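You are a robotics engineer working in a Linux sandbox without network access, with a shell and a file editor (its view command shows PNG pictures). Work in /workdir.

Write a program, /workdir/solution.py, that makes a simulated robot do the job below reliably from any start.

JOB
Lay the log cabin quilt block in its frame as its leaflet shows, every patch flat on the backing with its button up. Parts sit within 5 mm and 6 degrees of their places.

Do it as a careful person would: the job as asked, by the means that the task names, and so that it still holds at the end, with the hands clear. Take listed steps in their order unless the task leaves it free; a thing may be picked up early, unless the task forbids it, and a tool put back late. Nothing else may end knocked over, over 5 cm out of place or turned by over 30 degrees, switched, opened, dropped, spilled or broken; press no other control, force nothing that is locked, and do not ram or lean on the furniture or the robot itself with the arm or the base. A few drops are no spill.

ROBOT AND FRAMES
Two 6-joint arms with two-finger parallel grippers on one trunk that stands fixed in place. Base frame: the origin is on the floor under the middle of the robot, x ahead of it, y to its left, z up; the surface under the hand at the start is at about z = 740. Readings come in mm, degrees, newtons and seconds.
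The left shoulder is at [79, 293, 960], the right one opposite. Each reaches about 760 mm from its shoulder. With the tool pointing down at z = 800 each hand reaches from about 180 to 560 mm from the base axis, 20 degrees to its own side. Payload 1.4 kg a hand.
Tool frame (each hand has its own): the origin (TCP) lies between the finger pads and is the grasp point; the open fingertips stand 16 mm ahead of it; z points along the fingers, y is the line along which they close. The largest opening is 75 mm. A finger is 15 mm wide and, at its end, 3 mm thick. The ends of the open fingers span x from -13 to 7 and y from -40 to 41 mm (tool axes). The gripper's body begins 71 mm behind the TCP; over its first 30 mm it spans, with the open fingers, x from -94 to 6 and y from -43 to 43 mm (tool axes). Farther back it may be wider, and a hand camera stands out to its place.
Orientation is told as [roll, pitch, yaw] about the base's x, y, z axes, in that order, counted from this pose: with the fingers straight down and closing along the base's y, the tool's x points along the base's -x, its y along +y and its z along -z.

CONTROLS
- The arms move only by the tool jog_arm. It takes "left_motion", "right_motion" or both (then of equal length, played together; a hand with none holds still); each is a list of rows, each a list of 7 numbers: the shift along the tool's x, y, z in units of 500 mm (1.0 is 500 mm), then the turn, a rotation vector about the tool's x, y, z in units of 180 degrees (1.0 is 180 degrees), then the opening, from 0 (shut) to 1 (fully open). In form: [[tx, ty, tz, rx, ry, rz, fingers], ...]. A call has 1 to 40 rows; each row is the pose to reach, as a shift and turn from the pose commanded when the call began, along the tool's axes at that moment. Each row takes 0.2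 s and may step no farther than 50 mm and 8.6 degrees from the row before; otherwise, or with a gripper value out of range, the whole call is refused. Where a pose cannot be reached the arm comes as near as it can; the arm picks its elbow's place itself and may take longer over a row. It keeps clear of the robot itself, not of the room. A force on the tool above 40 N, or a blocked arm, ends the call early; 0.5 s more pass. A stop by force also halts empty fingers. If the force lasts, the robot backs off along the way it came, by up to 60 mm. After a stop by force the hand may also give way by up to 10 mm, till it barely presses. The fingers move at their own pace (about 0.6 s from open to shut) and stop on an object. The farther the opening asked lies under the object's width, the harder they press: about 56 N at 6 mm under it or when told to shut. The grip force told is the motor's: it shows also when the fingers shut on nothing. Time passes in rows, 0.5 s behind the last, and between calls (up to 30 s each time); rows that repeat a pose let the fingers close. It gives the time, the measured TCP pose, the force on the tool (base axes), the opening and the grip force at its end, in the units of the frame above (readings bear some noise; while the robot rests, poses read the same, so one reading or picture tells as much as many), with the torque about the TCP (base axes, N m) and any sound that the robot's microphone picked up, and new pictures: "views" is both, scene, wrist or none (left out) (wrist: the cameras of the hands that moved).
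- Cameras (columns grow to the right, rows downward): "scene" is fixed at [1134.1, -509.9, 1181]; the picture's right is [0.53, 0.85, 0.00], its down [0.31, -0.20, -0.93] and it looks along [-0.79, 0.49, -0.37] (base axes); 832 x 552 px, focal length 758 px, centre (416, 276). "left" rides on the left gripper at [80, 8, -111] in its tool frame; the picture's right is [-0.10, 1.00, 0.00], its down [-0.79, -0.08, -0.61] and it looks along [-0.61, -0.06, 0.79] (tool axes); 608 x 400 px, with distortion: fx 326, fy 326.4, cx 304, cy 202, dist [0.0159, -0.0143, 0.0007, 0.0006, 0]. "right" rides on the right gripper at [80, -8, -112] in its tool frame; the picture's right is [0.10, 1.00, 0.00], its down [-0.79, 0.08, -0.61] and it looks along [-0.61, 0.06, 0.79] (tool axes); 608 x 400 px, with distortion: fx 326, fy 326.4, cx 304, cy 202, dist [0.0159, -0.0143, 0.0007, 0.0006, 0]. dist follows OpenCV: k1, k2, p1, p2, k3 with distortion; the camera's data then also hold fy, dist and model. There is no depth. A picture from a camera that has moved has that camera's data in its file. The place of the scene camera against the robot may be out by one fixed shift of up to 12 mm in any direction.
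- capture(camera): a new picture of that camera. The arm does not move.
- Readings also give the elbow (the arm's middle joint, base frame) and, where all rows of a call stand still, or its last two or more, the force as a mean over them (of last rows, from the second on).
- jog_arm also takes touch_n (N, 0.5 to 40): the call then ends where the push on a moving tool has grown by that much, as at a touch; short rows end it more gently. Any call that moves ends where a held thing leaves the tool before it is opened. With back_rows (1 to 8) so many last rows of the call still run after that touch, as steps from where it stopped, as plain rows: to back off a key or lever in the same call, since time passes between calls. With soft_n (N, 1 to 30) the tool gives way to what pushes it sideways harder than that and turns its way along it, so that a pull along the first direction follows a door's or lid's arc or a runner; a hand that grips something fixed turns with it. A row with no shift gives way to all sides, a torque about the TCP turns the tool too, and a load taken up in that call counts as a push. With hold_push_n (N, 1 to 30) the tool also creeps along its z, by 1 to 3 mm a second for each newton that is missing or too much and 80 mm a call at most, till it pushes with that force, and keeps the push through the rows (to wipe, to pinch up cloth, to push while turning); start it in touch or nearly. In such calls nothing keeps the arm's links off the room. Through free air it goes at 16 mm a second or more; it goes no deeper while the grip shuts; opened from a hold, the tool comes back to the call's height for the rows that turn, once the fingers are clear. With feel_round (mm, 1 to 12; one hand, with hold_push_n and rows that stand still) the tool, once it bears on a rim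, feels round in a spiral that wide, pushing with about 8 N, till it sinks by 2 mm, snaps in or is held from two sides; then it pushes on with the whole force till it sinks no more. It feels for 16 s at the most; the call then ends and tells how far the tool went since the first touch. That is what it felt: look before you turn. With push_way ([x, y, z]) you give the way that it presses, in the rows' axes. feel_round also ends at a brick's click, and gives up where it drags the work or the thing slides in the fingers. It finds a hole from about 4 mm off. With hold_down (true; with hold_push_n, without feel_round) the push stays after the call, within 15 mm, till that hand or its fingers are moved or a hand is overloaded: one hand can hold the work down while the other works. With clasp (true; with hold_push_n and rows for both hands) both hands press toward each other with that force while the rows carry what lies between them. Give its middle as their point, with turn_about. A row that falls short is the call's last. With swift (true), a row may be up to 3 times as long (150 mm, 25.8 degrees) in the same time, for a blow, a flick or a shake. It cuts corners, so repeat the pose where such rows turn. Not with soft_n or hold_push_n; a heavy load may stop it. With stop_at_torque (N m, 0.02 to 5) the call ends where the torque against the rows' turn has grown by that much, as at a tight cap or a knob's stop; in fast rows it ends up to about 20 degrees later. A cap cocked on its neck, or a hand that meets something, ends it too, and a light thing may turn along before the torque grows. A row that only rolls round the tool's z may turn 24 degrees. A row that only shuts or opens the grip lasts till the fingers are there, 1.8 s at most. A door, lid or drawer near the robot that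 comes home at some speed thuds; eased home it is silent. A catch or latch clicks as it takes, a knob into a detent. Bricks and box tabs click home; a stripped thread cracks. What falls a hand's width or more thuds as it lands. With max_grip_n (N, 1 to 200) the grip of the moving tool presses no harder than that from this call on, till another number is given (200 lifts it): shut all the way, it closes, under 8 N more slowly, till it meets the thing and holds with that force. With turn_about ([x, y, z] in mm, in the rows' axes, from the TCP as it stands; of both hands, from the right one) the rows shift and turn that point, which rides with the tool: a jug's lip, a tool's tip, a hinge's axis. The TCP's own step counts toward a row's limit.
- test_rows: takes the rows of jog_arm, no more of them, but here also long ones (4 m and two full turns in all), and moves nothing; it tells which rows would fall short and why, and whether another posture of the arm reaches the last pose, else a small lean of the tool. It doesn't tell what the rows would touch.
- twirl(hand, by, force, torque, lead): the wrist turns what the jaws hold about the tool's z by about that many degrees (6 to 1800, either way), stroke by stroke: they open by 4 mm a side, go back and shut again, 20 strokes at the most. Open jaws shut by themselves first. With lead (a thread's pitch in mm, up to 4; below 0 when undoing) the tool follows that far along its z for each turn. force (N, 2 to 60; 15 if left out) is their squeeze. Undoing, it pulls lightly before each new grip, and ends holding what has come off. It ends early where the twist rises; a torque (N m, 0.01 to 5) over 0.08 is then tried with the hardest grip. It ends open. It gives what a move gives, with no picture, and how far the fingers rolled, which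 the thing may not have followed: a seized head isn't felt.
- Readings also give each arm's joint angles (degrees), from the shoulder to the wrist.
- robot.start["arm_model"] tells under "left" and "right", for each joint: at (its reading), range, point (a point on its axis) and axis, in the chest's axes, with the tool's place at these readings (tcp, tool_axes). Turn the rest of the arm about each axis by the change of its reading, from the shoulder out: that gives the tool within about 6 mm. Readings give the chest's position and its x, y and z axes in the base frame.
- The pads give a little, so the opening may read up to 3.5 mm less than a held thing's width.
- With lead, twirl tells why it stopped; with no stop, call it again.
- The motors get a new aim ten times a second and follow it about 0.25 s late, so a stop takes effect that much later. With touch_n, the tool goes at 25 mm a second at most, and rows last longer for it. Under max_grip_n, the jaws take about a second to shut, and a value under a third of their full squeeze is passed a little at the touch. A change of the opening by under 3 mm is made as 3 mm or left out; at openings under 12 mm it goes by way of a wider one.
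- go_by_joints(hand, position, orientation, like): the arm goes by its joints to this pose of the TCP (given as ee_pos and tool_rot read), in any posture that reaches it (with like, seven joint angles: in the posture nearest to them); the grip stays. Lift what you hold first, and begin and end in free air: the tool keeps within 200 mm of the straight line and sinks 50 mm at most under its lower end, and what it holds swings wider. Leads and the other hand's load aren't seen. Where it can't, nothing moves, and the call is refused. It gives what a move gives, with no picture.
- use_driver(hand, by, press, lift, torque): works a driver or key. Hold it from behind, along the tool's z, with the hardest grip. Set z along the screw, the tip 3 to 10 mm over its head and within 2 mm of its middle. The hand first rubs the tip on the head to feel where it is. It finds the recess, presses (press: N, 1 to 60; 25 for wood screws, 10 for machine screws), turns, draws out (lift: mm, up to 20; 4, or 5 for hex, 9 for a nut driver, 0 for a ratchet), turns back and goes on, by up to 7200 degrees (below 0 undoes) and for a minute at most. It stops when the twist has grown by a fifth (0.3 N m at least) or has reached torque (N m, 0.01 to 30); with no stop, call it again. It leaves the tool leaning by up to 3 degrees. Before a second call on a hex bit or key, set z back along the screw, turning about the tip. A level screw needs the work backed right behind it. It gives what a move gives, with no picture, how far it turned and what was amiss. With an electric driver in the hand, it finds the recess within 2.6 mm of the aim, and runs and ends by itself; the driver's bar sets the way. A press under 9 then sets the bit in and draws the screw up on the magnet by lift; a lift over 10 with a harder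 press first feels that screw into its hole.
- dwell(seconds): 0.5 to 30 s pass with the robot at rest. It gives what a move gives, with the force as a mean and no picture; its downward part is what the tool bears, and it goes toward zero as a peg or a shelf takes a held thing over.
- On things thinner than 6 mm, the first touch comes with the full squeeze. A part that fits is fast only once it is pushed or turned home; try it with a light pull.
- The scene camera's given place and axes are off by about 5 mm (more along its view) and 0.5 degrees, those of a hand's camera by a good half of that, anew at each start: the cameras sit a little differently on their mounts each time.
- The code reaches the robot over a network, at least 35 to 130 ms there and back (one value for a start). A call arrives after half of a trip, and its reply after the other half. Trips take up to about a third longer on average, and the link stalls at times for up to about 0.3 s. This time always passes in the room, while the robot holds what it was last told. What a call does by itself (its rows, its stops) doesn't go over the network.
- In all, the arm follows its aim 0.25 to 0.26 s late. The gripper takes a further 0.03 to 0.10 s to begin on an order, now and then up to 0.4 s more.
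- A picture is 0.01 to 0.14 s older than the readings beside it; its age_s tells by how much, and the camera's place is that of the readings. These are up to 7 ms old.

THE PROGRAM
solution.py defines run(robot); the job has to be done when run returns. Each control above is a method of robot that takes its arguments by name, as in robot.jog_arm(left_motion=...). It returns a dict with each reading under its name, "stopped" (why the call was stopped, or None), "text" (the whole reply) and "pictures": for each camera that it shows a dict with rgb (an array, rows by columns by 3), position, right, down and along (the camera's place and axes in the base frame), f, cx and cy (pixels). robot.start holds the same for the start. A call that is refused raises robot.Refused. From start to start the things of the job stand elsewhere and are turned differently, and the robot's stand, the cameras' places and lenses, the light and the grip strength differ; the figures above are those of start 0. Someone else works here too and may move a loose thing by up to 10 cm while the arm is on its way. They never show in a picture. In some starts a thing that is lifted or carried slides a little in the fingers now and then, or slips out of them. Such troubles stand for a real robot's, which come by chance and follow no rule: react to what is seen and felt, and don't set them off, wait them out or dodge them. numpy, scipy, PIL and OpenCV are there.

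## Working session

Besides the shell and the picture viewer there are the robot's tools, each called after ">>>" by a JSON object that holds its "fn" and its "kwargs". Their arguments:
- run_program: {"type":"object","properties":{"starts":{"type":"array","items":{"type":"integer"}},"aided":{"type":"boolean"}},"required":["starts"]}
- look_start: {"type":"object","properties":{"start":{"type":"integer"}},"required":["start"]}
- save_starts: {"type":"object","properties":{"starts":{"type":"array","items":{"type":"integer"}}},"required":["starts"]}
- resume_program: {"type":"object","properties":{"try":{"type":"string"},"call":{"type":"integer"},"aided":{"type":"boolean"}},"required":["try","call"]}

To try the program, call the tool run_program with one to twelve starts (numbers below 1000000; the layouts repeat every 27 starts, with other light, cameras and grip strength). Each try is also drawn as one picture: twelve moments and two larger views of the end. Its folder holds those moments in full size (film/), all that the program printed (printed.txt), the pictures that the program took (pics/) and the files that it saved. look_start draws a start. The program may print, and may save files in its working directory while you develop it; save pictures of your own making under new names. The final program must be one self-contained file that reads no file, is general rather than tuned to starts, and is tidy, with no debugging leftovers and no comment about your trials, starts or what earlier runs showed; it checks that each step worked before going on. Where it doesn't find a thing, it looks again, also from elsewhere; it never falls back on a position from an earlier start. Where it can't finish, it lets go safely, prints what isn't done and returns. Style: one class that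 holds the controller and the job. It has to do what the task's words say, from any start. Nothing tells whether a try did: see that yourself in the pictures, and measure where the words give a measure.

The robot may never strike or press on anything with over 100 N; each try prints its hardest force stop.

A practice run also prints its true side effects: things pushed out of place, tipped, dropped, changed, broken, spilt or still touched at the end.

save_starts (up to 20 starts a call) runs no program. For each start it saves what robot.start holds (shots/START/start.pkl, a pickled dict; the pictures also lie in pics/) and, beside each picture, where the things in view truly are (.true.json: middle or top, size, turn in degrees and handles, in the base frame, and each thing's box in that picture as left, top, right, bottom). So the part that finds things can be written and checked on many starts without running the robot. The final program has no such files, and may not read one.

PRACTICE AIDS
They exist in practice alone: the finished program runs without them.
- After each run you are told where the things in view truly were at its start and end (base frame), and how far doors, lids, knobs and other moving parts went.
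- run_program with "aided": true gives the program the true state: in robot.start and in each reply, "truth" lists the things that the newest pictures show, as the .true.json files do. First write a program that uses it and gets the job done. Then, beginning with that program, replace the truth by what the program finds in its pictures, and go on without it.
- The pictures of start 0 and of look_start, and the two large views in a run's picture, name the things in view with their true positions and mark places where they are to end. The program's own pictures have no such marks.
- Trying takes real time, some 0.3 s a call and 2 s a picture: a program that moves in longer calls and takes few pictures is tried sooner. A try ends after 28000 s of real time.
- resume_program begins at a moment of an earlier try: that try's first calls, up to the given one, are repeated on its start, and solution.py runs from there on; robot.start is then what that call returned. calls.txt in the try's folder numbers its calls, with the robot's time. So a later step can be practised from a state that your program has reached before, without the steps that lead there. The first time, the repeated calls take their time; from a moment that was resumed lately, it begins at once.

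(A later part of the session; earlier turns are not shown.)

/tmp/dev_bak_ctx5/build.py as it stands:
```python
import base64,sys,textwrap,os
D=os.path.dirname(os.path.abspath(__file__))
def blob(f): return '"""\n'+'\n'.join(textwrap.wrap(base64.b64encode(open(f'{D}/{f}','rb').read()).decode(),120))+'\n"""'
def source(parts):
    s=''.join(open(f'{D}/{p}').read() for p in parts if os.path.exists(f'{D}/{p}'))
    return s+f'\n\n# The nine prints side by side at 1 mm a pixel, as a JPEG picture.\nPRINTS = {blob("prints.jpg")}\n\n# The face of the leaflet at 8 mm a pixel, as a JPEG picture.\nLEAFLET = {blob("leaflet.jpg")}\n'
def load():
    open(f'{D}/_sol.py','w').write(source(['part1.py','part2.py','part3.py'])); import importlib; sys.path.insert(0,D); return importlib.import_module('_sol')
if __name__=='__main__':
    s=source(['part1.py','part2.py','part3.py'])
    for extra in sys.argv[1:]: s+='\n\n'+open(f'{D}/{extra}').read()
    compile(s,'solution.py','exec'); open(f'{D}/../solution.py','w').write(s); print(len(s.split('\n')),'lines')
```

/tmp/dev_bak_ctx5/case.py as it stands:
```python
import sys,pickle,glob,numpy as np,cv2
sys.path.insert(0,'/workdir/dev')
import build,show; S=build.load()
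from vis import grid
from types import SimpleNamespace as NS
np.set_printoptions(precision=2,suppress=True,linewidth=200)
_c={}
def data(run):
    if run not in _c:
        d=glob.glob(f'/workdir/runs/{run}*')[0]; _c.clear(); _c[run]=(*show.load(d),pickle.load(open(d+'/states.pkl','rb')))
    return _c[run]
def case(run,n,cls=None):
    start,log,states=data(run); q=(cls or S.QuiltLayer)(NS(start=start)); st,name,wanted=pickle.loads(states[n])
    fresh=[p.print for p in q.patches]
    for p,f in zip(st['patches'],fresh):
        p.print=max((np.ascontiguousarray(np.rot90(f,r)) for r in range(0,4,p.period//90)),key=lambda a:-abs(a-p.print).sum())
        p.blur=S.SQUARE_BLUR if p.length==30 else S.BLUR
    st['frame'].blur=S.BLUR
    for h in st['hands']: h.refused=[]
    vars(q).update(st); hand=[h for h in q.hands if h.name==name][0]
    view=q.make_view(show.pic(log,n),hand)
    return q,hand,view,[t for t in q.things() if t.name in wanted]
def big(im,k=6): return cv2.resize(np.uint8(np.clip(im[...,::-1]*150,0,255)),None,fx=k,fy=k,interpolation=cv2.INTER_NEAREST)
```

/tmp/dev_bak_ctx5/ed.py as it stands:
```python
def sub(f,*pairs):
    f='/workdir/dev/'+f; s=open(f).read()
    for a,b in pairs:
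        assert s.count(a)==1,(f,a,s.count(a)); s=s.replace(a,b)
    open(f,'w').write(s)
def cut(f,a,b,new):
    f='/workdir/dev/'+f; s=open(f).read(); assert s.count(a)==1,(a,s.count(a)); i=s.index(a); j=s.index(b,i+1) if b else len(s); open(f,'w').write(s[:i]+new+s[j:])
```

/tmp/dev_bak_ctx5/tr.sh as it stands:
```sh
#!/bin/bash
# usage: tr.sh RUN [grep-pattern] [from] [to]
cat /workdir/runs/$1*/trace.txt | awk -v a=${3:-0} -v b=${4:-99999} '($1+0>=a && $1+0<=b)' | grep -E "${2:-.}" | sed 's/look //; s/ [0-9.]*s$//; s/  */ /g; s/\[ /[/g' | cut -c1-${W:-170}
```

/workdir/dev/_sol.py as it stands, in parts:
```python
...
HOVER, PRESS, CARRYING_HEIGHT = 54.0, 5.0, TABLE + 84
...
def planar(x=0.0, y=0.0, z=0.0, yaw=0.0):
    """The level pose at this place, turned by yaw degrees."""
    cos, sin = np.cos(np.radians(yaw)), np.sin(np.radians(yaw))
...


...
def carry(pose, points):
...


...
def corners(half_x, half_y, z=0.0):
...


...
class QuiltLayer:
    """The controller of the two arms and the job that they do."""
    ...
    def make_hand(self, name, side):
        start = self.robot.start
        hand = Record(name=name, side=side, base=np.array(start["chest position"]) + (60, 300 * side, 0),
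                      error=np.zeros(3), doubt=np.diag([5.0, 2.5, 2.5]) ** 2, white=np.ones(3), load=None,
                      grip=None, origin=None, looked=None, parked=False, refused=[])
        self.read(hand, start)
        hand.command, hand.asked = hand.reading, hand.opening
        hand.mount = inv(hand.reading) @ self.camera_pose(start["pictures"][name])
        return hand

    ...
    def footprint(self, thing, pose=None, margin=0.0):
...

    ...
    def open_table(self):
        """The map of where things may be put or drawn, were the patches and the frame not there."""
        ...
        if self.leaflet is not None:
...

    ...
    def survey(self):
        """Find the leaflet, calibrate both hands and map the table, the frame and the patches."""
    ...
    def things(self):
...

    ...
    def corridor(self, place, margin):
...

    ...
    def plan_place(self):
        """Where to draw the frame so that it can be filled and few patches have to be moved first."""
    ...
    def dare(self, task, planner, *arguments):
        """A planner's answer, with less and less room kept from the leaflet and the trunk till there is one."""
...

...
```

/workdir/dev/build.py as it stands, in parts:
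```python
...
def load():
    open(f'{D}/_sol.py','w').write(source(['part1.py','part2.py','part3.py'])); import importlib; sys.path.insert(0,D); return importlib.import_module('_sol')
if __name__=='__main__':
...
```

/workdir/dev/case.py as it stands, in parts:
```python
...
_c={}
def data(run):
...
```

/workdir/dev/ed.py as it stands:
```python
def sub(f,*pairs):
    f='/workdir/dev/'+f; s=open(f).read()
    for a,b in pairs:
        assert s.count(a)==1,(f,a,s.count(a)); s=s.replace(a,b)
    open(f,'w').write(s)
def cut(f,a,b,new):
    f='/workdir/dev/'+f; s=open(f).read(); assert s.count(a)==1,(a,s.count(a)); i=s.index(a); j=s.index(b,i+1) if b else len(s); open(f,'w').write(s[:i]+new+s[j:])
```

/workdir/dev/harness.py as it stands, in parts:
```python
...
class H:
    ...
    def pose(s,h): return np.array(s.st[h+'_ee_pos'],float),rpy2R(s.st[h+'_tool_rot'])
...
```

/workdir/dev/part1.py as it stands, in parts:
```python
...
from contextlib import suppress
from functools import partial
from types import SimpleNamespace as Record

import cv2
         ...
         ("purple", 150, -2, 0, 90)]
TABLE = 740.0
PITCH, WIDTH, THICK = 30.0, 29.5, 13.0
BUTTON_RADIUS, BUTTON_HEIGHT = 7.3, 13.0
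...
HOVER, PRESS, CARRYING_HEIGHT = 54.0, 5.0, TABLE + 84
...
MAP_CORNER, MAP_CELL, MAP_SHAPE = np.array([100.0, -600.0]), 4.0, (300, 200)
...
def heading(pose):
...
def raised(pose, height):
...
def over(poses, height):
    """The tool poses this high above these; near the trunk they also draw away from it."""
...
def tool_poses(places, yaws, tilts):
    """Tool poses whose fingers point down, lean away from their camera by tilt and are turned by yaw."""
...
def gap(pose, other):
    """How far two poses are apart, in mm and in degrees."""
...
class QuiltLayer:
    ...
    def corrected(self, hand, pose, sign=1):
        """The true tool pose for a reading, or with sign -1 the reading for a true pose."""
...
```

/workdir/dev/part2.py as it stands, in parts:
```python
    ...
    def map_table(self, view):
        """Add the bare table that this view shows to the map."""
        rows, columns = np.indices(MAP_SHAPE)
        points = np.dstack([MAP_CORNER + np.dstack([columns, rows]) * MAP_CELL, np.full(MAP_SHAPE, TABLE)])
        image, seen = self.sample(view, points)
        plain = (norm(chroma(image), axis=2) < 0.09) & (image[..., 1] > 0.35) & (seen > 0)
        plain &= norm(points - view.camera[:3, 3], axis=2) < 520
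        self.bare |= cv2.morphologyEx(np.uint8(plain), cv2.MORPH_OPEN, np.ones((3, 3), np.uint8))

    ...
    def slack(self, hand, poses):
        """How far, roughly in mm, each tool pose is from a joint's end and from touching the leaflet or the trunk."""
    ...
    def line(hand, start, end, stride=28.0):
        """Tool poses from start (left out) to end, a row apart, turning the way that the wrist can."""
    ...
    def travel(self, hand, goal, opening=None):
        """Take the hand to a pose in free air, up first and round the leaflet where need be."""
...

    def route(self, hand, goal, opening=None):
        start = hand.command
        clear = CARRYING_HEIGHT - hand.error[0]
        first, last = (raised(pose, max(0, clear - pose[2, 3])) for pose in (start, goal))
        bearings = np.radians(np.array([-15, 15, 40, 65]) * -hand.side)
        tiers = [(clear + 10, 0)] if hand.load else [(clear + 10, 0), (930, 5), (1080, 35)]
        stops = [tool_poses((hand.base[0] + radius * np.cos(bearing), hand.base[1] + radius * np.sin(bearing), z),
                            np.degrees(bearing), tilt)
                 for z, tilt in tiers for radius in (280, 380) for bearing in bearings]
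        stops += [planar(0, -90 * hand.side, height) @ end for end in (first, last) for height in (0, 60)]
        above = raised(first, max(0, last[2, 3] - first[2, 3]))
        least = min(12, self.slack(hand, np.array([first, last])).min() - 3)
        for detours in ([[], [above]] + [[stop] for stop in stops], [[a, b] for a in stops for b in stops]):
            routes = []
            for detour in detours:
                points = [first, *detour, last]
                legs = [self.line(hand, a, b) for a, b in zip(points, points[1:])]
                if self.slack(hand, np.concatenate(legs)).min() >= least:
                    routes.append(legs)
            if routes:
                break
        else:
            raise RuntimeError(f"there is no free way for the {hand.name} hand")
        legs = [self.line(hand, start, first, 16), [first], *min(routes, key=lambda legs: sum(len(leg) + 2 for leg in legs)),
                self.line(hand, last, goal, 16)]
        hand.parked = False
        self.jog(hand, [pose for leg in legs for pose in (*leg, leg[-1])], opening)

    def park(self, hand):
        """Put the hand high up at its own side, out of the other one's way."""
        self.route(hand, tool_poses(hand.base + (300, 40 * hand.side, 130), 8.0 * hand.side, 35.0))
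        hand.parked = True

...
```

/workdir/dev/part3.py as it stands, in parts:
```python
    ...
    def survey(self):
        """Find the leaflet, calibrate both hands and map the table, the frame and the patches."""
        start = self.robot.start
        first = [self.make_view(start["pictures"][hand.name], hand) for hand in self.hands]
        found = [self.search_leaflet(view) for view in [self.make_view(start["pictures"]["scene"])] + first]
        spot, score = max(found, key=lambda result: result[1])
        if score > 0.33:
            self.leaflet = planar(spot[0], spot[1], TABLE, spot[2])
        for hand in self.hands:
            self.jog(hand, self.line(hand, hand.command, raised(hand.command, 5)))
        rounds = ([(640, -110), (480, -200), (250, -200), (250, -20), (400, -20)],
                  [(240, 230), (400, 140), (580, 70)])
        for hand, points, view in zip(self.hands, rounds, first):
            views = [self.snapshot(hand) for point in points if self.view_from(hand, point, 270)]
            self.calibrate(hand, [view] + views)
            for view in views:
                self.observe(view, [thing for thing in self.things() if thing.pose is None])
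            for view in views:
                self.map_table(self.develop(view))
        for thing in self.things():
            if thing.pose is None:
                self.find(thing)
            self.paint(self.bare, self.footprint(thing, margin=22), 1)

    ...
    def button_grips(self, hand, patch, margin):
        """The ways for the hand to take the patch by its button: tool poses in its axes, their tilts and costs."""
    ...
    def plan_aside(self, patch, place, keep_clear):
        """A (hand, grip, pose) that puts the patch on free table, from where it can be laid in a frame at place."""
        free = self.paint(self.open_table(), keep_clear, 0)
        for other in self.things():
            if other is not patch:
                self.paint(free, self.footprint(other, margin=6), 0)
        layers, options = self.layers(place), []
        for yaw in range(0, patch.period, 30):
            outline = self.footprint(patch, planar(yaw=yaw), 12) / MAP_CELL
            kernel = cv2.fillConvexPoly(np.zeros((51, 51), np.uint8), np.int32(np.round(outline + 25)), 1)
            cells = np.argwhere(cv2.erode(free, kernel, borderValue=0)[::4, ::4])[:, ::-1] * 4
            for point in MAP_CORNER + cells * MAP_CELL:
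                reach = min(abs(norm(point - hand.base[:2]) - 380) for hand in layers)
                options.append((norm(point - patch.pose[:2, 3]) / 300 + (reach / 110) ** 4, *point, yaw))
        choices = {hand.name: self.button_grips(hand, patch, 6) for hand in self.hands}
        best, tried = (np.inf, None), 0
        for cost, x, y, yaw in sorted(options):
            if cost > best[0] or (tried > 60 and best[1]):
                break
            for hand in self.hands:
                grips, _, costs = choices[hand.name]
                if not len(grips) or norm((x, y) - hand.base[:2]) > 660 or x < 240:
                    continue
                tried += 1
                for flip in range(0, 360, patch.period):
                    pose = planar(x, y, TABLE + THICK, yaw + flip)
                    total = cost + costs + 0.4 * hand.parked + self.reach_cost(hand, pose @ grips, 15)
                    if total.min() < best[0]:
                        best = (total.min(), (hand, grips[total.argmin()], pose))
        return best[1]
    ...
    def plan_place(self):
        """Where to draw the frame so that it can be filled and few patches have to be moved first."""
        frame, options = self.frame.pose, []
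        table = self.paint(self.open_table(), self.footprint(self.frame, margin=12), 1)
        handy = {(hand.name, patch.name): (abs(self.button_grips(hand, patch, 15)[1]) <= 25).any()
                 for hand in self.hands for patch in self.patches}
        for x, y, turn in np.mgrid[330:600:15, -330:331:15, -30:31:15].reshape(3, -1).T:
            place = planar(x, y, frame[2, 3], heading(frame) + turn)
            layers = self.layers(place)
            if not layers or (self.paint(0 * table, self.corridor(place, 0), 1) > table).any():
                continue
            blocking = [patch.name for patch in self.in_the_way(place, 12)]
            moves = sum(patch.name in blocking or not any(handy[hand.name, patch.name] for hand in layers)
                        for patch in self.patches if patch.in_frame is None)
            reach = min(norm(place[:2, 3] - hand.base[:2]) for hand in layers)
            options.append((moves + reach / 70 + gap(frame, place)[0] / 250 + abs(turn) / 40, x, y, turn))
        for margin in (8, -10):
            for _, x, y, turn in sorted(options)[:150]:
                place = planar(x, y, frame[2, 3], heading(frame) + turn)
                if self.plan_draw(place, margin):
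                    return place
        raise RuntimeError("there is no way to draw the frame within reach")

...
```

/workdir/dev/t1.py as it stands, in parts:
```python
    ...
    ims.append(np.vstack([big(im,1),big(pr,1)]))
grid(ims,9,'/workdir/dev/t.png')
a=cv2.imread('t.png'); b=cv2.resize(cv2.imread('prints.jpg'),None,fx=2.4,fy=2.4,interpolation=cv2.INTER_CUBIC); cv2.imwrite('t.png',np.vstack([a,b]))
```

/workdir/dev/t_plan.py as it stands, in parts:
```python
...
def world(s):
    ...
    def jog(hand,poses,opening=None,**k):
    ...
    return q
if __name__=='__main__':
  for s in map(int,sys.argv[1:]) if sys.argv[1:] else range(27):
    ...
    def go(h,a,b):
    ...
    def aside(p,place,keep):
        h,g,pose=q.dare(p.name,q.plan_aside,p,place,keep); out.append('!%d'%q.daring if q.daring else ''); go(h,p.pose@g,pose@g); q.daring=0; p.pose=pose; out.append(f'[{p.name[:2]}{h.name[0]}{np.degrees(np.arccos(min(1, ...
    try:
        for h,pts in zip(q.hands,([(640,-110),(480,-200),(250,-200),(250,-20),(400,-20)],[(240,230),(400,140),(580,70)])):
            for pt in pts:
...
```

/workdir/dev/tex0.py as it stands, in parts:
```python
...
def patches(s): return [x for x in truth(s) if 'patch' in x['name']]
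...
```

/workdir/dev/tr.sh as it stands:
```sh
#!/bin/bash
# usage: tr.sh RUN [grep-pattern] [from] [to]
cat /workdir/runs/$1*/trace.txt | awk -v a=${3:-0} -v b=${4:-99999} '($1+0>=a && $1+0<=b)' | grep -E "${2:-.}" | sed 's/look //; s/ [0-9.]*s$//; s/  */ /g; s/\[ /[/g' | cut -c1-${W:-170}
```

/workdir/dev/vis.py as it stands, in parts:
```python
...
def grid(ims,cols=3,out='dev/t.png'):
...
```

>>> {"fn": "run_program", "kwargs": {"starts": [0,1,5,6,7,8], "aided": true}}

```text
start 0: the program ran to its end; ended at 109 s after 37 calls; force stops 0; side effects: none; picture: runs/019_start0/film.png
truly, at the start (base frame, mm): quilt block frame middle [649.0, 75.0, 749.0], turned 22.0 degrees; square patch middle [191.0, 66.0, 753.0], turned -28.0 degrees; square patch middle [456.0, 123.0, 753.0], turned 19.0 degrees; strip patch middle [379.0, -18.0, 753.0], turned 10.0 degrees; strip patch middle [310.0, -140.0, 753.0], turned 104.0 degrees; strip patch middle [304.0, 111.0, 753.0], turned -20.0 degrees; strip patch middle [405.0, -160.0, 753.0], turned -69.0 degrees; strip patch middle [298.0, -27.0, 753.0], turned 29.0 degrees; strip patch middle [391.0, 119.0, 753.0], turned -10.0 degrees; strip patch middle [478.0, -11.0, 753.0], turned -8.0 degrees; quilt block leaflet middle [502.0, 321.0, 873.0], turned 0.0 degrees
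truly, at the end (base frame, mm): quilt block frame middle [649.0, 75.0, 749.0], turned 22.0 degrees; square patch middle [191.0, 66.0, 753.0], turned -28.0 degrees; square patch middle [456.0, 123.0, 753.0], turned 19.0 degrees; strip patch middle [379.0, -18.0, 753.0], turned 10.0 degrees; strip patch middle [310.0, -140.0, 753.0], turned 104.0 degrees; strip patch middle [304.0, 111.0, 753.0], turned -20.0 degrees; strip patch middle [251.0, -66.0, 753.0], turned 30.0 degrees; strip patch middle [298.0, -27.0, 753.0], turned 29.0 degrees; strip patch middle [391.0, 119.0, 753.0], turned -10.0 degrees; strip patch middle [478.0, -11.0, 753.0], turned -8.0 degrees; quilt block leaflet middle [502.0, 321.0, 873.0], turned 0.0 degrees
Trying again: there is no way to move the purple patch aside.
Trying again: there is no way to move the purple patch aside.
Trying again: there is no way to move the purple patch aside.
Trying again: there is no way to move the purple patch aside.
Trying again: there is no way to move the purple patch aside.
Not done: there is no way to move the purple patch aside. Patches not in their places: red, yellow, white, teal, blue, pink, cream, green, purple.
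37 calls 116 s

start 1: the program ran to its end; ended at 607 s after 254 calls; force stops 0; side effects: none; picture: runs/019_start1/film.png
truly, at the start (base frame, mm): quilt block frame middle [633.0, 58.0, 749.0], turned -88.0 degrees; square patch middle [276.0, -166.0, 753.0], turned 128.0 degrees; square patch middle [229.0, -81.0, 753.0], turned -173.0 degrees; strip patch middle [324.0, -53.0, 753.0], turned -15.0 degrees; strip patch middle [225.0, 30.0, 753.0], turned 32.0 degrees; strip patch middle [331.0, 59.0, 753.0], turned -14.0 degrees; strip patch middle [446.0, -239.0, 753.0], turned -143.0 degrees; strip patch middle [508.0, -124.0, 753.0], turned -97.0 degrees; strip patch middle [401.0, 77.0, 753.0], turned 1.0 degrees; strip patch middle [481.0, 74.0, 753.0], turned -25.0 degrees; quilt block leaflet middle [483.0, 270.0, 873.0], turned 1.0 degrees
truly, at the end (base frame, mm): quilt block frame middle [490.0, -147.0, 749.0], turned -85.0 degrees; square patch middle [490.0, -148.0, 761.0], turned -175.0 degrees; square patch middle [461.0, -150.0, 761.0], turned -85.0 degrees; strip patch middle [473.0, -119.0, 761.0], turned 95.0 degrees; strip patch middle [518.0, -130.0, 761.0], turned -175.0 degrees; strip patch middle [492.0, -177.0, 761.0], turned 95.0 degrees; strip patch middle [430.0, -152.0, 761.0], turned -175.0 degrees; strip patch middle [470.0, -89.0, 761.0], turned 95.0 degrees; strip patch middle [549.0, -127.0, 761.0], turned 5.0 degrees; strip patch middle [495.0, -206.0, 761.0], turned 95.0 degrees; quilt block leaflet middle [483.0, 270.0, 873.0], turned 1.0 degrees
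The block is laid.
254 calls 532 s

start 5: the program ran to its end; ended at 664 s after 275 calls; force stops 0; side effects: none; picture: runs/019_start5/film.png
truly, at the start (base frame, mm): quilt block frame middle [707.0, 114.0, 749.0], turned 12.0 degrees; square patch middle [433.0, -54.0, 753.0], turned 101.0 degrees; square patch middle [266.0, 216.0, 753.0], turned -173.0 degrees; strip patch middle [344.0, -64.0, 753.0], turned -57.0 degrees; strip patch middle [264.0, 80.0, 753.0], turned -175.0 degrees; strip patch middle [364.0, 197.0, 753.0], turned 66.0 degrees; strip patch middle [303.0, -149.0, 753.0], turned 122.0 degrees; strip patch middle [363.0, 63.0, 753.0], turned 5.0 degrees; strip patch middle [556.0, -95.0, 753.0], turned 50.0 degrees; strip patch middle [513.0, 103.0, 753.0], turned 135.0 degrees; quilt block leaflet middle [496.0, 376.0, 873.0], turned -2.0 degrees
truly, at the end (base frame, mm): quilt block frame middle [402.0, 55.0, 749.0], turned 12.0 degrees; square patch middle [402.0, 55.0, 761.0], turned 12.0 degrees; square patch middle [396.0, 84.0, 761.0], turned -78.0 degrees; strip patch middle [428.0, 76.0, 761.0], turned -168.0 degrees; strip patch middle [423.0, 29.0, 761.0], turned -78.0 degrees; strip patch middle [373.0, 50.0, 761.0], turned -168.0 degrees; strip patch middle [390.0, 114.0, 761.0], turned 102.0 degrees; strip patch middle [458.0, 82.0, 761.0], turned -168.0 degrees; strip patch middle [429.0, 0.0, 761.0], turned 102.0 degrees; strip patch middle [344.0, 42.0, 761.0], turned 12.0 degrees; quilt block leaflet middle [496.0, 376.0, 873.0], turned -2.0 degrees
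Trying again: the teal was not where expected.
The block is laid.
275 calls 581 s

start 6: the program ran to its end; ended at 756 s after 319 calls; force stops 0; side effects: none; picture: runs/019_start6/film.png
truly, at the start (base frame, mm): quilt block frame middle [679.0, 65.0, 749.0], turned -160.0 degrees; square patch middle [522.0, -67.0, 753.0], turned 65.0 degrees; square patch middle [436.0, -77.0, 753.0], turned -70.0 degrees; strip patch middle [338.0, -82.0, 753.0], turned -36.0 degrees; strip patch middle [506.0, -153.0, 753.0], turned 16.0 degrees; strip patch middle [342.0, 113.0, 753.0], turned -4.0 degrees; strip patch middle [255.0, 147.0, 753.0], turned 53.0 degrees; strip patch middle [405.0, 12.0, 753.0], turned -102.0 degrees; strip patch middle [450.0, 141.0, 753.0], turned 2.0 degrees; strip patch middle [518.0, 117.0, 753.0], turned 9.0 degrees; quilt block leaflet middle [574.0, 328.0, 873.0], turned -1.0 degrees
truly, at the end (base frame, mm): quilt block frame middle [503.0, -165.0, 749.0], turned -161.0 degrees; square patch middle [503.0, -165.0, 761.0], turned 109.0 degrees; square patch middle [494.0, -137.0, 761.0], turned -71.0 degrees; strip patch middle [526.0, -141.0, 761.0], turned -161.0 degrees; strip patch middle [527.0, -188.0, 761.0], turned 109.0 degrees; strip patch middle [475.0, -174.0, 761.0], turned -161.0 degrees; strip patch middle [484.0, -108.0, 761.0], turned -71.0 degrees; strip patch middle [555.0, -131.0, 761.0], turned -162.0 degrees; strip patch middle [537.0, -216.0, 761.0], turned 109.0 degrees; strip patch middle [447.0, -185.0, 761.0], turned -161.0 degrees; quilt block leaflet middle [574.0, 328.0, 873.0], turned -1.0 degrees
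The block is laid.
319 calls 641 s

start 7: the program ran to its end; ended at 649 s after 281 calls; force stops 0; side effects: none; picture: runs/019_start7/film.png
truly, at the start (base frame, mm): quilt block frame middle [690.0, -59.0, 749.0], turned 177.0 degrees; square patch middle [546.0, -64.0, 753.0], turned 144.0 degrees; square patch middle [297.0, -189.0, 753.0], turned 166.0 degrees; strip patch middle [427.0, -37.0, 753.0], turned -113.0 degrees; strip patch middle [375.0, 89.0, 753.0], turned 173.0 degrees; strip patch middle [295.0, 66.0, 753.0], turned -15.0 degrees; strip patch middle [395.0, -297.0, 753.0], turned -71.0 degrees; strip patch middle [538.0, -176.0, 753.0], turned -152.0 degrees; strip patch middle [453.0, 78.0, 753.0], turned -2.0 degrees; strip patch middle [528.0, 49.0, 753.0], turned -3.0 degrees; quilt block leaflet middle [560.0, 258.0, 873.0], turned 1.0 degrees
truly, at the end (base frame, mm): quilt block frame middle [401.0, -74.0, 749.0], turned 176.0 degrees; square patch middle [401.0, -73.0, 761.0], turned -4.0 degrees; square patch middle [371.0, -71.0, 761.0], turned 176.0 degrees; strip patch middle [388.0, -43.0, 761.0], turned -94.0 degrees; strip patch middle [431.0, -60.0, 761.0], turned 176.0 degrees; strip patch middle [398.0, -103.0, 761.0], turned 86.0 degrees; strip patch middle [341.0, -68.0, 761.0], turned -5.0 degrees; strip patch middle [390.0, -12.0, 761.0], turned -95.0 degrees; strip patch middle [462.0, -62.0, 761.0], turned -4.0 degrees; strip patch middle [396.0, -133.0, 761.0], turned -94.0 degrees; quilt block leaflet middle [560.0, 258.0, 873.0], turned 1.0 degrees
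The block is laid.
281 calls 575 s

start 8: the program ran to its end; ended at 568 s after 231 calls; force stops 0; side effects: none; picture: runs/019_start8/film.png
truly, at the start (base frame, mm): quilt block frame middle [624.0, 65.0, 749.0], turned 14.0 degrees; square patch middle [190.0, -106.0, 753.0], turned 161.0 degrees; square patch middle [232.0, 254.0, 753.0], turned 109.0 degrees; strip patch middle [234.0, -204.0, 753.0], turned 135.0 degrees; strip patch middle [224.0, 70.0, 753.0], turned 80.0 degrees; strip patch middle [568.0, -145.0, 753.0], turned -64.0 degrees; strip patch middle [305.0, 152.0, 753.0], turned -10.0 degrees; strip patch middle [347.0, 12.0, 753.0], turned 7.0 degrees; strip patch middle [416.0, -225.0, 753.0], turned 103.0 degrees; strip patch middle [430.0, 77.0, 753.0], turned 24.0 degrees; quilt block leaflet middle [575.0, 292.0, 873.0], turned 0.0 degrees
truly, at the end (base frame, mm): quilt block frame middle [362.0, -31.0, 749.0], turned 15.0 degrees; square patch middle [362.0, -30.0, 761.0], turned -165.0 degrees; square patch middle [354.0, -2.0, 761.0], turned 15.0 degrees; strip patch middle [386.0, -8.0, 761.0], turned -165.0 degrees; strip patch middle [384.0, -55.0, 761.0], turned 106.0 degrees; strip patch middle [333.0, -38.0, 761.0], turned -165.0 degrees; strip patch middle [346.0, 28.0, 761.0], turned 105.0 degrees; strip patch middle [415.0, 0.0, 761.0], turned 15.0 degrees; strip patch middle [393.0, -84.0, 761.0], turned 106.0 degrees; strip patch middle [304.0, -46.0, 761.0], turned -165.0 degrees; quilt block leaflet middle [575.0, 292.0, 873.0], turned 0.0 degrees
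The block is laid.
231 calls 508 s
```

```bash
cd /workdir; ls runs/019_start1; for s in 0 1 5 6 7 8; do echo == $s; dev/tr.sh 019_start$s 'ASIDE|RECOVER|FAIL|PLACE|PRESS 3$' | grep -v PRESS | tr '\n' ';' | cut -c1-600; echo; dev/tr.sh 019_start$s 'PRESS' | wc -l; dev/tr.sh 019_start$s 'block' | tail -1; done
```

```text
calls.txt
film
film.png
log.pkl
pics
printed.txt
solution.py
states.pkl
trace.txt
== 0
20 PLACE [480. -195.] 21.250074397523107;20 ASIDE pink;35 ASIDE purple;35 FAIL RuntimeError: there is no way to move the purple patch aside ['bring_frame', 'set_aside', 'set_aside', 'dare'];35 RECOVER;35 PLACE [480. -195.] 21.250074397523107;35 ASIDE purple;35 FAIL RuntimeError: there is no way to move the purple patch aside ['bring_frame', 'set_aside', 'set_aside', 'dare'];35 RECOVER;35 PLACE [480. -195.] 21.250074397523107;35 ASIDE purple;35 FAIL RuntimeError: there is no way to move the purple patch aside ['bring_frame', 'set_aside', 'set_aside', 'dare'];35 RECOVER;35 PLACE [480. -195.] 21.

0
== 1
20 PLACE [480. -165.] 93.1921566823253;20 ASIDE pink;36 ASIDE purple;50 ASIDE cream;252 RECOVER;

9
252 block re[0. 0.5 0.2] ye[-0.6 1.2 -0.4] wh[-1.2 1.5 0.4] te[-0.3 2.2 0.1] bl[0.1 2.1 0.2] pi[0.2 1.5 0.1] cr[-0.5 2. -0.1] gr[0.3 1.1 0.2] pu[1.8 2.8 0.4]
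== 5
20 PLACE [405. 45.] 9.966554021242132;20 ASIDE white;34 ASIDE teal;36 FAIL RuntimeError: the teal was not where expected ['bring_frame', 'set_aside', 'set_aside', 'pick', 'approach', 'expect'];36 RECOVER;38 PLACE [405. 45.] 9.966554021242132;38 ASIDE cream;53 ASIDE red;68 ASIDE purple;273 RECOVER;

9
273 block re[-1.7 0.7 0.4] ye[-0.5 1.8 1. ] wh[-1.6 0.5 -0.4] te[-4.2 -0.4 -0.2] bl[-1.4 0.6 -0.3] pi[-1.1 0.4 -0.4] cr[-1.7 0.1 -0.4] gr[-1.8 1. -0.4] pu[-2.3 -0.9 -0.2]
== 6
20 PLACE [495. -195.] 15.436722769201864;20 ASIDE yellow;35 ASIDE cream;51 ASIDE teal;66 ASIDE red;82 ASIDE purple;243 ASIDE green;280 ASIDE purple;317 RECOVER;

9
317 block re[-1.1 0.2 -0. ] ye[0.5 1. 1.8] wh[-2.5 0.4 0. ] te[-3. 0.9 -0.3] bl[-2.1 0.9 -0.3] pi[-1.9 0.4 -0.3] cr[-2.4 0.5 -0.3] gr[-2.2 0.8 -0.1] pu[-2.6 -0.6 -0.3]
== 7
20 PLACE [405. -75.] 85.29372440401063;20 ASIDE white;37 ASIDE green;51 ASIDE purple;68 ASIDE cream;83 ASIDE red;279 RECOVER;

9
279 block re[0.8 0.4 -0.2] ye[1.1 -0.6 -0.9] wh[0.4 0.6 -0.1] te[2.1 1.9 -0.3] bl[0.7 0.9 -0.3] pi[1.1 0.4 -0.5] cr[0.4 0.4 -0.5] gr[0.6 -0.3 -0. ] pu[-1. -0.5 0.2]
== 8
20 PLACE [345. -45.] 12.922067743119865;20 ASIDE cream;35 ASIDE purple;229 RECOVER;

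9
229 block re[0.2 0.3 0.5] ye[-1.8 -0.7 1.7] wh[-0.6 0.4 0.2] te[-0.8 0.8 0.1] bl[0.1 0.5 0.1] pi[0.2 0.4 -0.1] cr[-0.7 0.6 -0.3] gr[0.3 -0.1 0.1] pu[-1.7 -1. -0.2]
```

```bash
cd /workdir/dev; cat ../runs/019_start1/printed.txt; cat > replay.py <<'EOF'
# replay logged replies to the present program (valid while it makes the same calls)
from case import *
class Stop(Exception): pass
class Fake:
    class Refused(Exception): pass
    def __init__(s,run,hi): s.start,s.log,_=data(run); s.n=0; s.hi=hi
    def jog_arm(s,**k):
        if s.n>=s.hi: raise Stop
        r=dict(s.log[s.n][2]); s.n+=1; r.setdefault('text','')
        r['pictures']={c:{**p,'rgb':cv2.imdecode(p['rgb'],1)} for c,p in r['pictures'].items()}
        return r
def mapimg(q,extra=()):
    im=np.dstack([q.bare*100+q.open_table()*100]*3).astype(np.uint8); k=3; im=cv2.resize(im,None,fx=k,fy=k,interpolation=cv2.INTER_NEAREST)
    px=lambda P:np.int32((P-S.MAP_CORNER)/S.MAP_CELL*k)
    for t in q.things():
        if t.pose is not None: cv2.polylines(im,[px(q.footprint(t))],True,(0,200,255),1); cv2.putText(im,t.name[:2],tuple(px(t.pose[:2,3]).tolist()),0,.4,(0,0,255),1)
    if q.leaflet is not None: cv2.polylines(im,[px(S.carry(q.leaflet@S.planar(y=S.LEAFLET_DEPTH/2),S.corners(S.LEAFLET_HALF,S.LEAFLET_DEPTH/2))[:,:2])],True,(255,0,0),1)
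    for P in extra: cv2.polylines(im,[cv2.convexHull(px(P))],True,(0,255,0),1)
    return im[100:-100]
if __name__=='__main__':
    ims=[]
    for run in sys.argv[1:]:
        q=S.QuiltLayer(Fake(run,20)); q.survey(); pickle.dump({k:v for k,v in vars(q).items() if k!='robot'},open(f'/tmp/sv_{run}.pkl','wb'))
        ims.append(mapimg(q,[q.corridor(q.plan_place(),22)]))
    grid(ims,min(3,len(ims)),'/workdir/dev/t.png')
EOF
python replay.py 019_start0 019_start1
```

```text
The block is laid.
254 calls 532 s
```

View /workdir/dev/t.png

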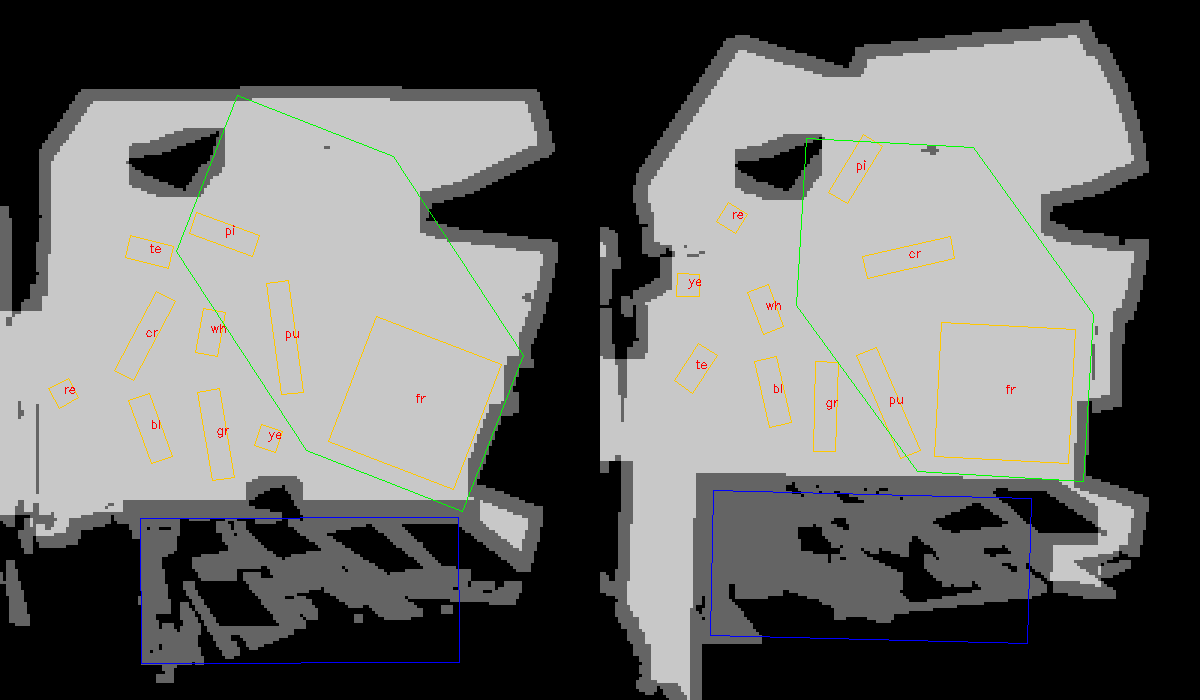

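```bash
cd /workdir/dev; python - <<'EOF'
from ed import *
sub('part3.py',
("[(640, -110), (480, -200), (250, -200), (250, -20), (400, -20)]","[(640, -110), (510, -220), (350, -270), (240, -190), (250, -20), (400, -20)]"),
("outline = self.footprint(patch, planar(yaw=yaw), 12) / MAP_CELL","outline = self.footprint(patch, planar(yaw=yaw), 12 - self.daring / 4) / MAP_CELL"),
("> 660 or x < 240:","> 660 or x < 240 - self.daring:"),
("""            options.append((moves + reach / 70 + gap(frame, place)[0] / 250 + abs(turn) / 40, x, y, turn))
""","""            cost = moves + reach / 70 + gap(frame, place)[0] / 250 + abs(turn) / 40
            options.append((cost + self.chance.random() * max(self.failures - 1, 0), x, y, turn))
"""))
sub('part2.py',
("plain &= norm(points - view.camera[:3, 3], axis=2) < 520","plain &= (norm(points - view.camera[:3, 3], axis=2) < 520) & (points[..., 0] > TABLE_EDGE)"))
sub('part1.py',("TABLE = 740.0\n","TABLE, TABLE_EDGE = 740.0, 150.0\n"))
sub('t_plan.py',("[(640,-110),(480,-200),(250,-200),(250,-20),(400,-20)]","[(640, -110), (510, -220), (350, -270), (240, -190), (250, -20), (400, -20)]"))
sub('replay.py',("Fake(run,20)","Fake(run,22)"))
EOF
cd ..; cat > dev/t_l2.py <<'EOF'
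import sys; sys.path.insert(0,'dev')
from t_plan import *
q=world(2); print(q.leaflet[:2,3],S.heading(q.leaflet)); p=q.patches[2]; print(p.pose[:2,3],S.heading(p.pose))
q.frame.pose=S.planar(510,-210,746,0); h=q.hands[1]; q.park(h)
for d in (0,10,20):
    q.daring=d; G,T,C=q.button_grips(h,p,6)
    for i in np.argsort(C)[:5]:
        P=p.pose@G[i]; print(d,T[i],round(S.heading(P@S.planar(yaw=180))),[round(float(q.slack(h,S.over(P,z))),0) for z in (0,18,54,80,120)])
q.daring=10; h,g,pose=q.plan_aside(p,q.frame.pose,q.footprint(q.frame,margin=10)); print(pose[:2,3])
q.travel(h,S.over(p.pose@g,S.HOVER)); print('ok1'); q.travel(h,S.over(pose@g,S.HOVER))
EOF
python dev/t_l2.py 2>&1 | tail -20
```

```text
[547. 158.] -0.6260050734867645
[266. 263.] 159.0
10 -10 109 [7.0, 7.0, 7.0, 7.0, 7.0]
10 50 -61 [7.0, 7.0, 7.0, 7.0, 8.0]
20 -5 -111 [14.0, 14.0, 17.0, 24.0, 27.0]
20 -5 109 [14.0, 14.0, 15.0, 15.0, 15.0]
20 0 109 [13.0, 13.0, 13.0, 13.0, 13.0]
20 0 -111 [12.0, 12.0, 13.0, 19.0, 21.0]
20 -10 -111 [12.0, 12.0, 19.0, 27.0, 33.0]
[324.   8.]
Traceback (most recent call last):
  File "/workdir/dev/t_l2.py", line 10, in <module>
    q.travel(h,S.over(p.pose@g,S.HOVER)); print('ok1'); q.travel(h,S.over(pose@g,S.HOVER))
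    ~~~~~~~~^^^^^^^^^^^^^^^^^^^^^^^^^^^^
  File "/workdir/dev/_sol.py", line 870, in travel
    self.route(hand, self.corrected(hand, goal, -1), opening)
    ~~~~~~~~~~^^^^^^^^^^^^^^^^^^^^^^^^^^^^^^^^^^^^^^^^^^^^^^^
  File "/workdir/dev/_sol.py", line 894, in route
    raise RuntimeError(f"there is no free way for the {hand.name} hand")
RuntimeError: there is no free way for the left hand
```

View /workdir/shots/2/pics/000_scene.png

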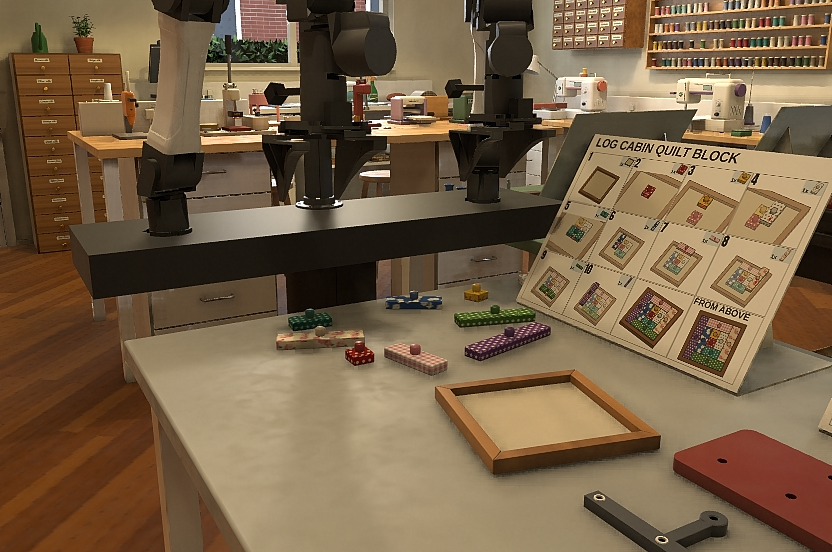

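```bash
cd /workdir/dev; python - <<'EOF'
from ed import *
cut('part2.py','    def route(','    def park(','''    def free_way(self, hand, first, last):
        """The straight legs of the shortest way between two poses that keeps clear of the leaflet and the trunk."""
        bearings = np.radians(np.array([-15, 15, 40, 65]) * -hand.side)
        tiers = [(CARRYING_HEIGHT + 10, 0)] + ([] if hand.load else [(930, 5), (1080, 35)])
        stops = [first, last, raised(first, last[2, 3] - first[2, 3])]
        stops += [tool_poses((*hand.base[:2] + radius * np.array([np.cos(bearing), np.sin(bearing)]), z),
                             np.degrees(bearing), tilt)
                  for z, tilt in tiers for radius in (280, 380) for bearing in bearings]
        stops += [planar(x, -y * hand.side, z) @ end
                  for end in (first, last) for x, y in ((0, 80), (0, 160), (0, 240), (70, 240)) for z in (0, 60)]
        least = min(12, self.slack(hand, np.array([first, last])).min() - 3)
        queue, reached = [(0, 0, 0, [])], set()
        while queue:
            cost, index, _, legs = heappop(queue)
            if index in reached or (legs and self.slack(hand, legs[-1]).min() < least):
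                continue
            if index == 1:
                return legs
            reached.add(index)
            for other in set(range(len(stops))) - reached:
                leg = self.line(hand, stops[index], stops[other])
                heappush(queue, (cost + len(leg) + 2 + 4 * (other != 1), other, index, legs + [leg]))
        hand.refused.append(last)
        raise RuntimeError(f"there is no free way for the {hand.name} hand")

    def route(self, hand, goal, opening=None):
        first, last = (raised(pose, max(0, CARRYING_HEIGHT - self.corrected(hand, pose)[2, 3]))
                       for pose in (hand.command, goal))
        legs = [self.line(hand, hand.command, first, 16), *self.free_way(hand, first, last),
                self.line(hand, last, goal, 16)]
        hand.parked = False
        self.jog(hand, [pose for leg in legs for pose in (*leg, leg[-1])], opening)

''')
sub('part1.py',("from functools import partial\n","from functools import partial\nfrom heapq import heappop, heappush\n"))
sub('t_plan.py',("""        h,g,pose=q.dare(p.name,q.plan_aside,p,place,keep); out.append('!%d'%q.daring if q.daring else ''); go(h,p.pose@g,pose@g); q.daring=0;""",
"""        for k in range(6):
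            h,g,pose=q.dare(p.name,q.plan_aside,p,place,keep); out.append('!%d'%q.daring if q.daring else '')
            try: go(h,p.pose@g,pose@g); break
            except RuntimeError as e: out.append('noway')
        q.daring=0;"""))
EOF
cd ..; time python dev/t_plan.py 2>&1 | tail -30
```

```text
0 [ 480. -195.]  [pir0]  [pur10] Fl35 r5  [yel5] r5 r5 r0 r0 r0 r10 r10 r0 770 4s
1 [ 420. -225.]  [pir5]  [pur35]  [crr10] Fl25 r0 r10 r0 r10 r0 r5 r10 r5  [pur35] r0 770 4s
2 [ 510. -210.]  [rer0]  [pir0] Fr30 r0 r5 !10 noway !10 [whl50] r5 r5 r5 r0 r5 r15 r20 749 5s
4 [ 420. -180.]  [grr5]  [crr10]  [rer10]  [pul5] RuntimeError('there is no way to pink') 337 5s
5 [465.  75.]  [crl0]  [pul25] Fl30 l5 l5 l15 l10 l5 l15 l15 r20 r10 591 3s
6 [345. -60.]  [whr0]  [crr5]  [yer0]  [grl10]  [pur35]  [rer10] Fl40 l5 r0 r0 r5 r0 r5 r0 l5 r5 990 5s
7 [ 435. -150.]  [whr0]  [pul20]  [crr5]  [rer20] Fr30 r5 r0 r0 r0 r0 r0 r5 r20 r0 738 3s
8 [345. -60.]  [crr0]  [pur20] Fl20 l5 l5 r5 r5 r10 r0 r5 r0 r5 655 3s
9 [435.  45.]  [yel0]  [crl10]  [grl10] Fl30 l5 l10 l5 l5 !10 [bll30] l5  [pir30] l5 l5 l10 l20 719 4s
10 [345.  60.]  [tel5]  [crr0]  [whr5]  [pur20] Fl15 l0 r0 r0 l0 l0 r20 r15 l5 r5 800 4s
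11 [ 480. -210.]  [ter0] Fr45 !10 [rel50] r0 r0 r0 r0 r5 r10 r0 r20  [pul5] r5 799 4s
12 [ 450. -225.]  [pir5]  [whr0] Fr20 r0 r5 r0 r5 r5 r0 r5  [grl45] r0  [pul20] r0 789 4s
13 [ 450. -210.]  [yer0]  [pur20]  [rer0]  [whr30] Fr30 r0 r0 r5 r20 r5 r0 r20 r0 r5 701 4s
14 [ 510. -180.]  [yer0]  [ter5]  [grr0]  [rer0]  [pur30] Fr40 r10 r5 r0 r0 r0 r15  [crr20] r0 r5 r5 816 5s
15 [ 420. -225.]  [pul30]  [pil5] Fr15  [rel25] r0  [yel5] r0 !10 [whr20] r0 r0 r5 r5 r5 r5  [pul30] r5 928 5s
16 [ 450. -225.]  [pir0]  [ter30] Fr25  [rel5] r0 r5 r5 r0 r10 r0 r5 r20 r0 724 4s
17 [ 375. -225.]  [whr0]  [pir5]  [blr35] Fr45 r0 r5 r0  [tel30] r0  [bll0] r5 r10 r10 r20  [pul20] r0 888 5s
18 [405. -15.]  [crl10]  [blr30]  [yer5] Fl30 r0 r0 r0 l0 r15 r0 r10 l5 l15 798 4s
19 [ 480. -210.]  [crr5]  [pur10] Fl30 r0 r20 r5 r10  [bll5] r0 r5 r0  [grl0] r5 r0 838 4s
20 [ 480. -225.]  [crr5]  [pir5] Fr30 r0  [yel5] r5 r0 r10 r20 r0 r0 r15 r10 655 3s
21 [ 510. -180.]  [whr0]  [pur5] Fr30  [rel30] r0 r20 r0 r5 r0 r15 r0 r20 r5 735 3s
22 [405. -15.]  [crr0]  [grl5]  [whr5]  [pul0] Fl25 r0 r0 r5 r10 r20 l0 r0 r10 l5 925 5s
23 r0 r5 l20 l20  [bll5] r5 r5 l20 l20  [pul25] r0 627 3s
24 [ 435. -225.]  [crr5]  [blr5]  [pul20]  [pir10]  [rer30] Fr30 r0 r10 r0 r0 r5 r5 r5 r0 r20 784 4s
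25 [ 510. -225.]  [blr0]  [rer0]  [whr10] Fr25 r0 r10 r5 r5 r5 r5 r0 r0 r20 653 4s
26 [ 405. -210.]  [blr5]  [pur30]  [pir5] Fr35 r0 r0 r0 r5 r5 r0 r0 r10  [pur30] r0 749 4s
real	1m45.016s
user	1m43.353s
sys	0m2.332s
```

```bash
cd /workdir; python dev/build.py debug.py; cat > dev/sum.sh <<'EOF'
#!/bin/bash
# usage: sum.sh RUN  -> per-start events
for d in /workdir/runs/$1_start*; do r=$(basename $d); echo "== $r presses $(grep -c PRESS $d/trace.txt): $(grep -E 'ASIDE|FAIL|PLACE|Error|EVENT' $d/trace.txt | sed -E "s/RuntimeError: //; s/ASIDE /A:/; s/PLACE (\[[^]]*\]).*/P\1/; s/'//g; s/set_aside, set_aside/aside/; s/lay, lay/lay/" | tr '\n' ';' | cut -c1-${W:-420})"; done
EOF
chmod +x dev/sum.sh
```

```text
1588 lines
```

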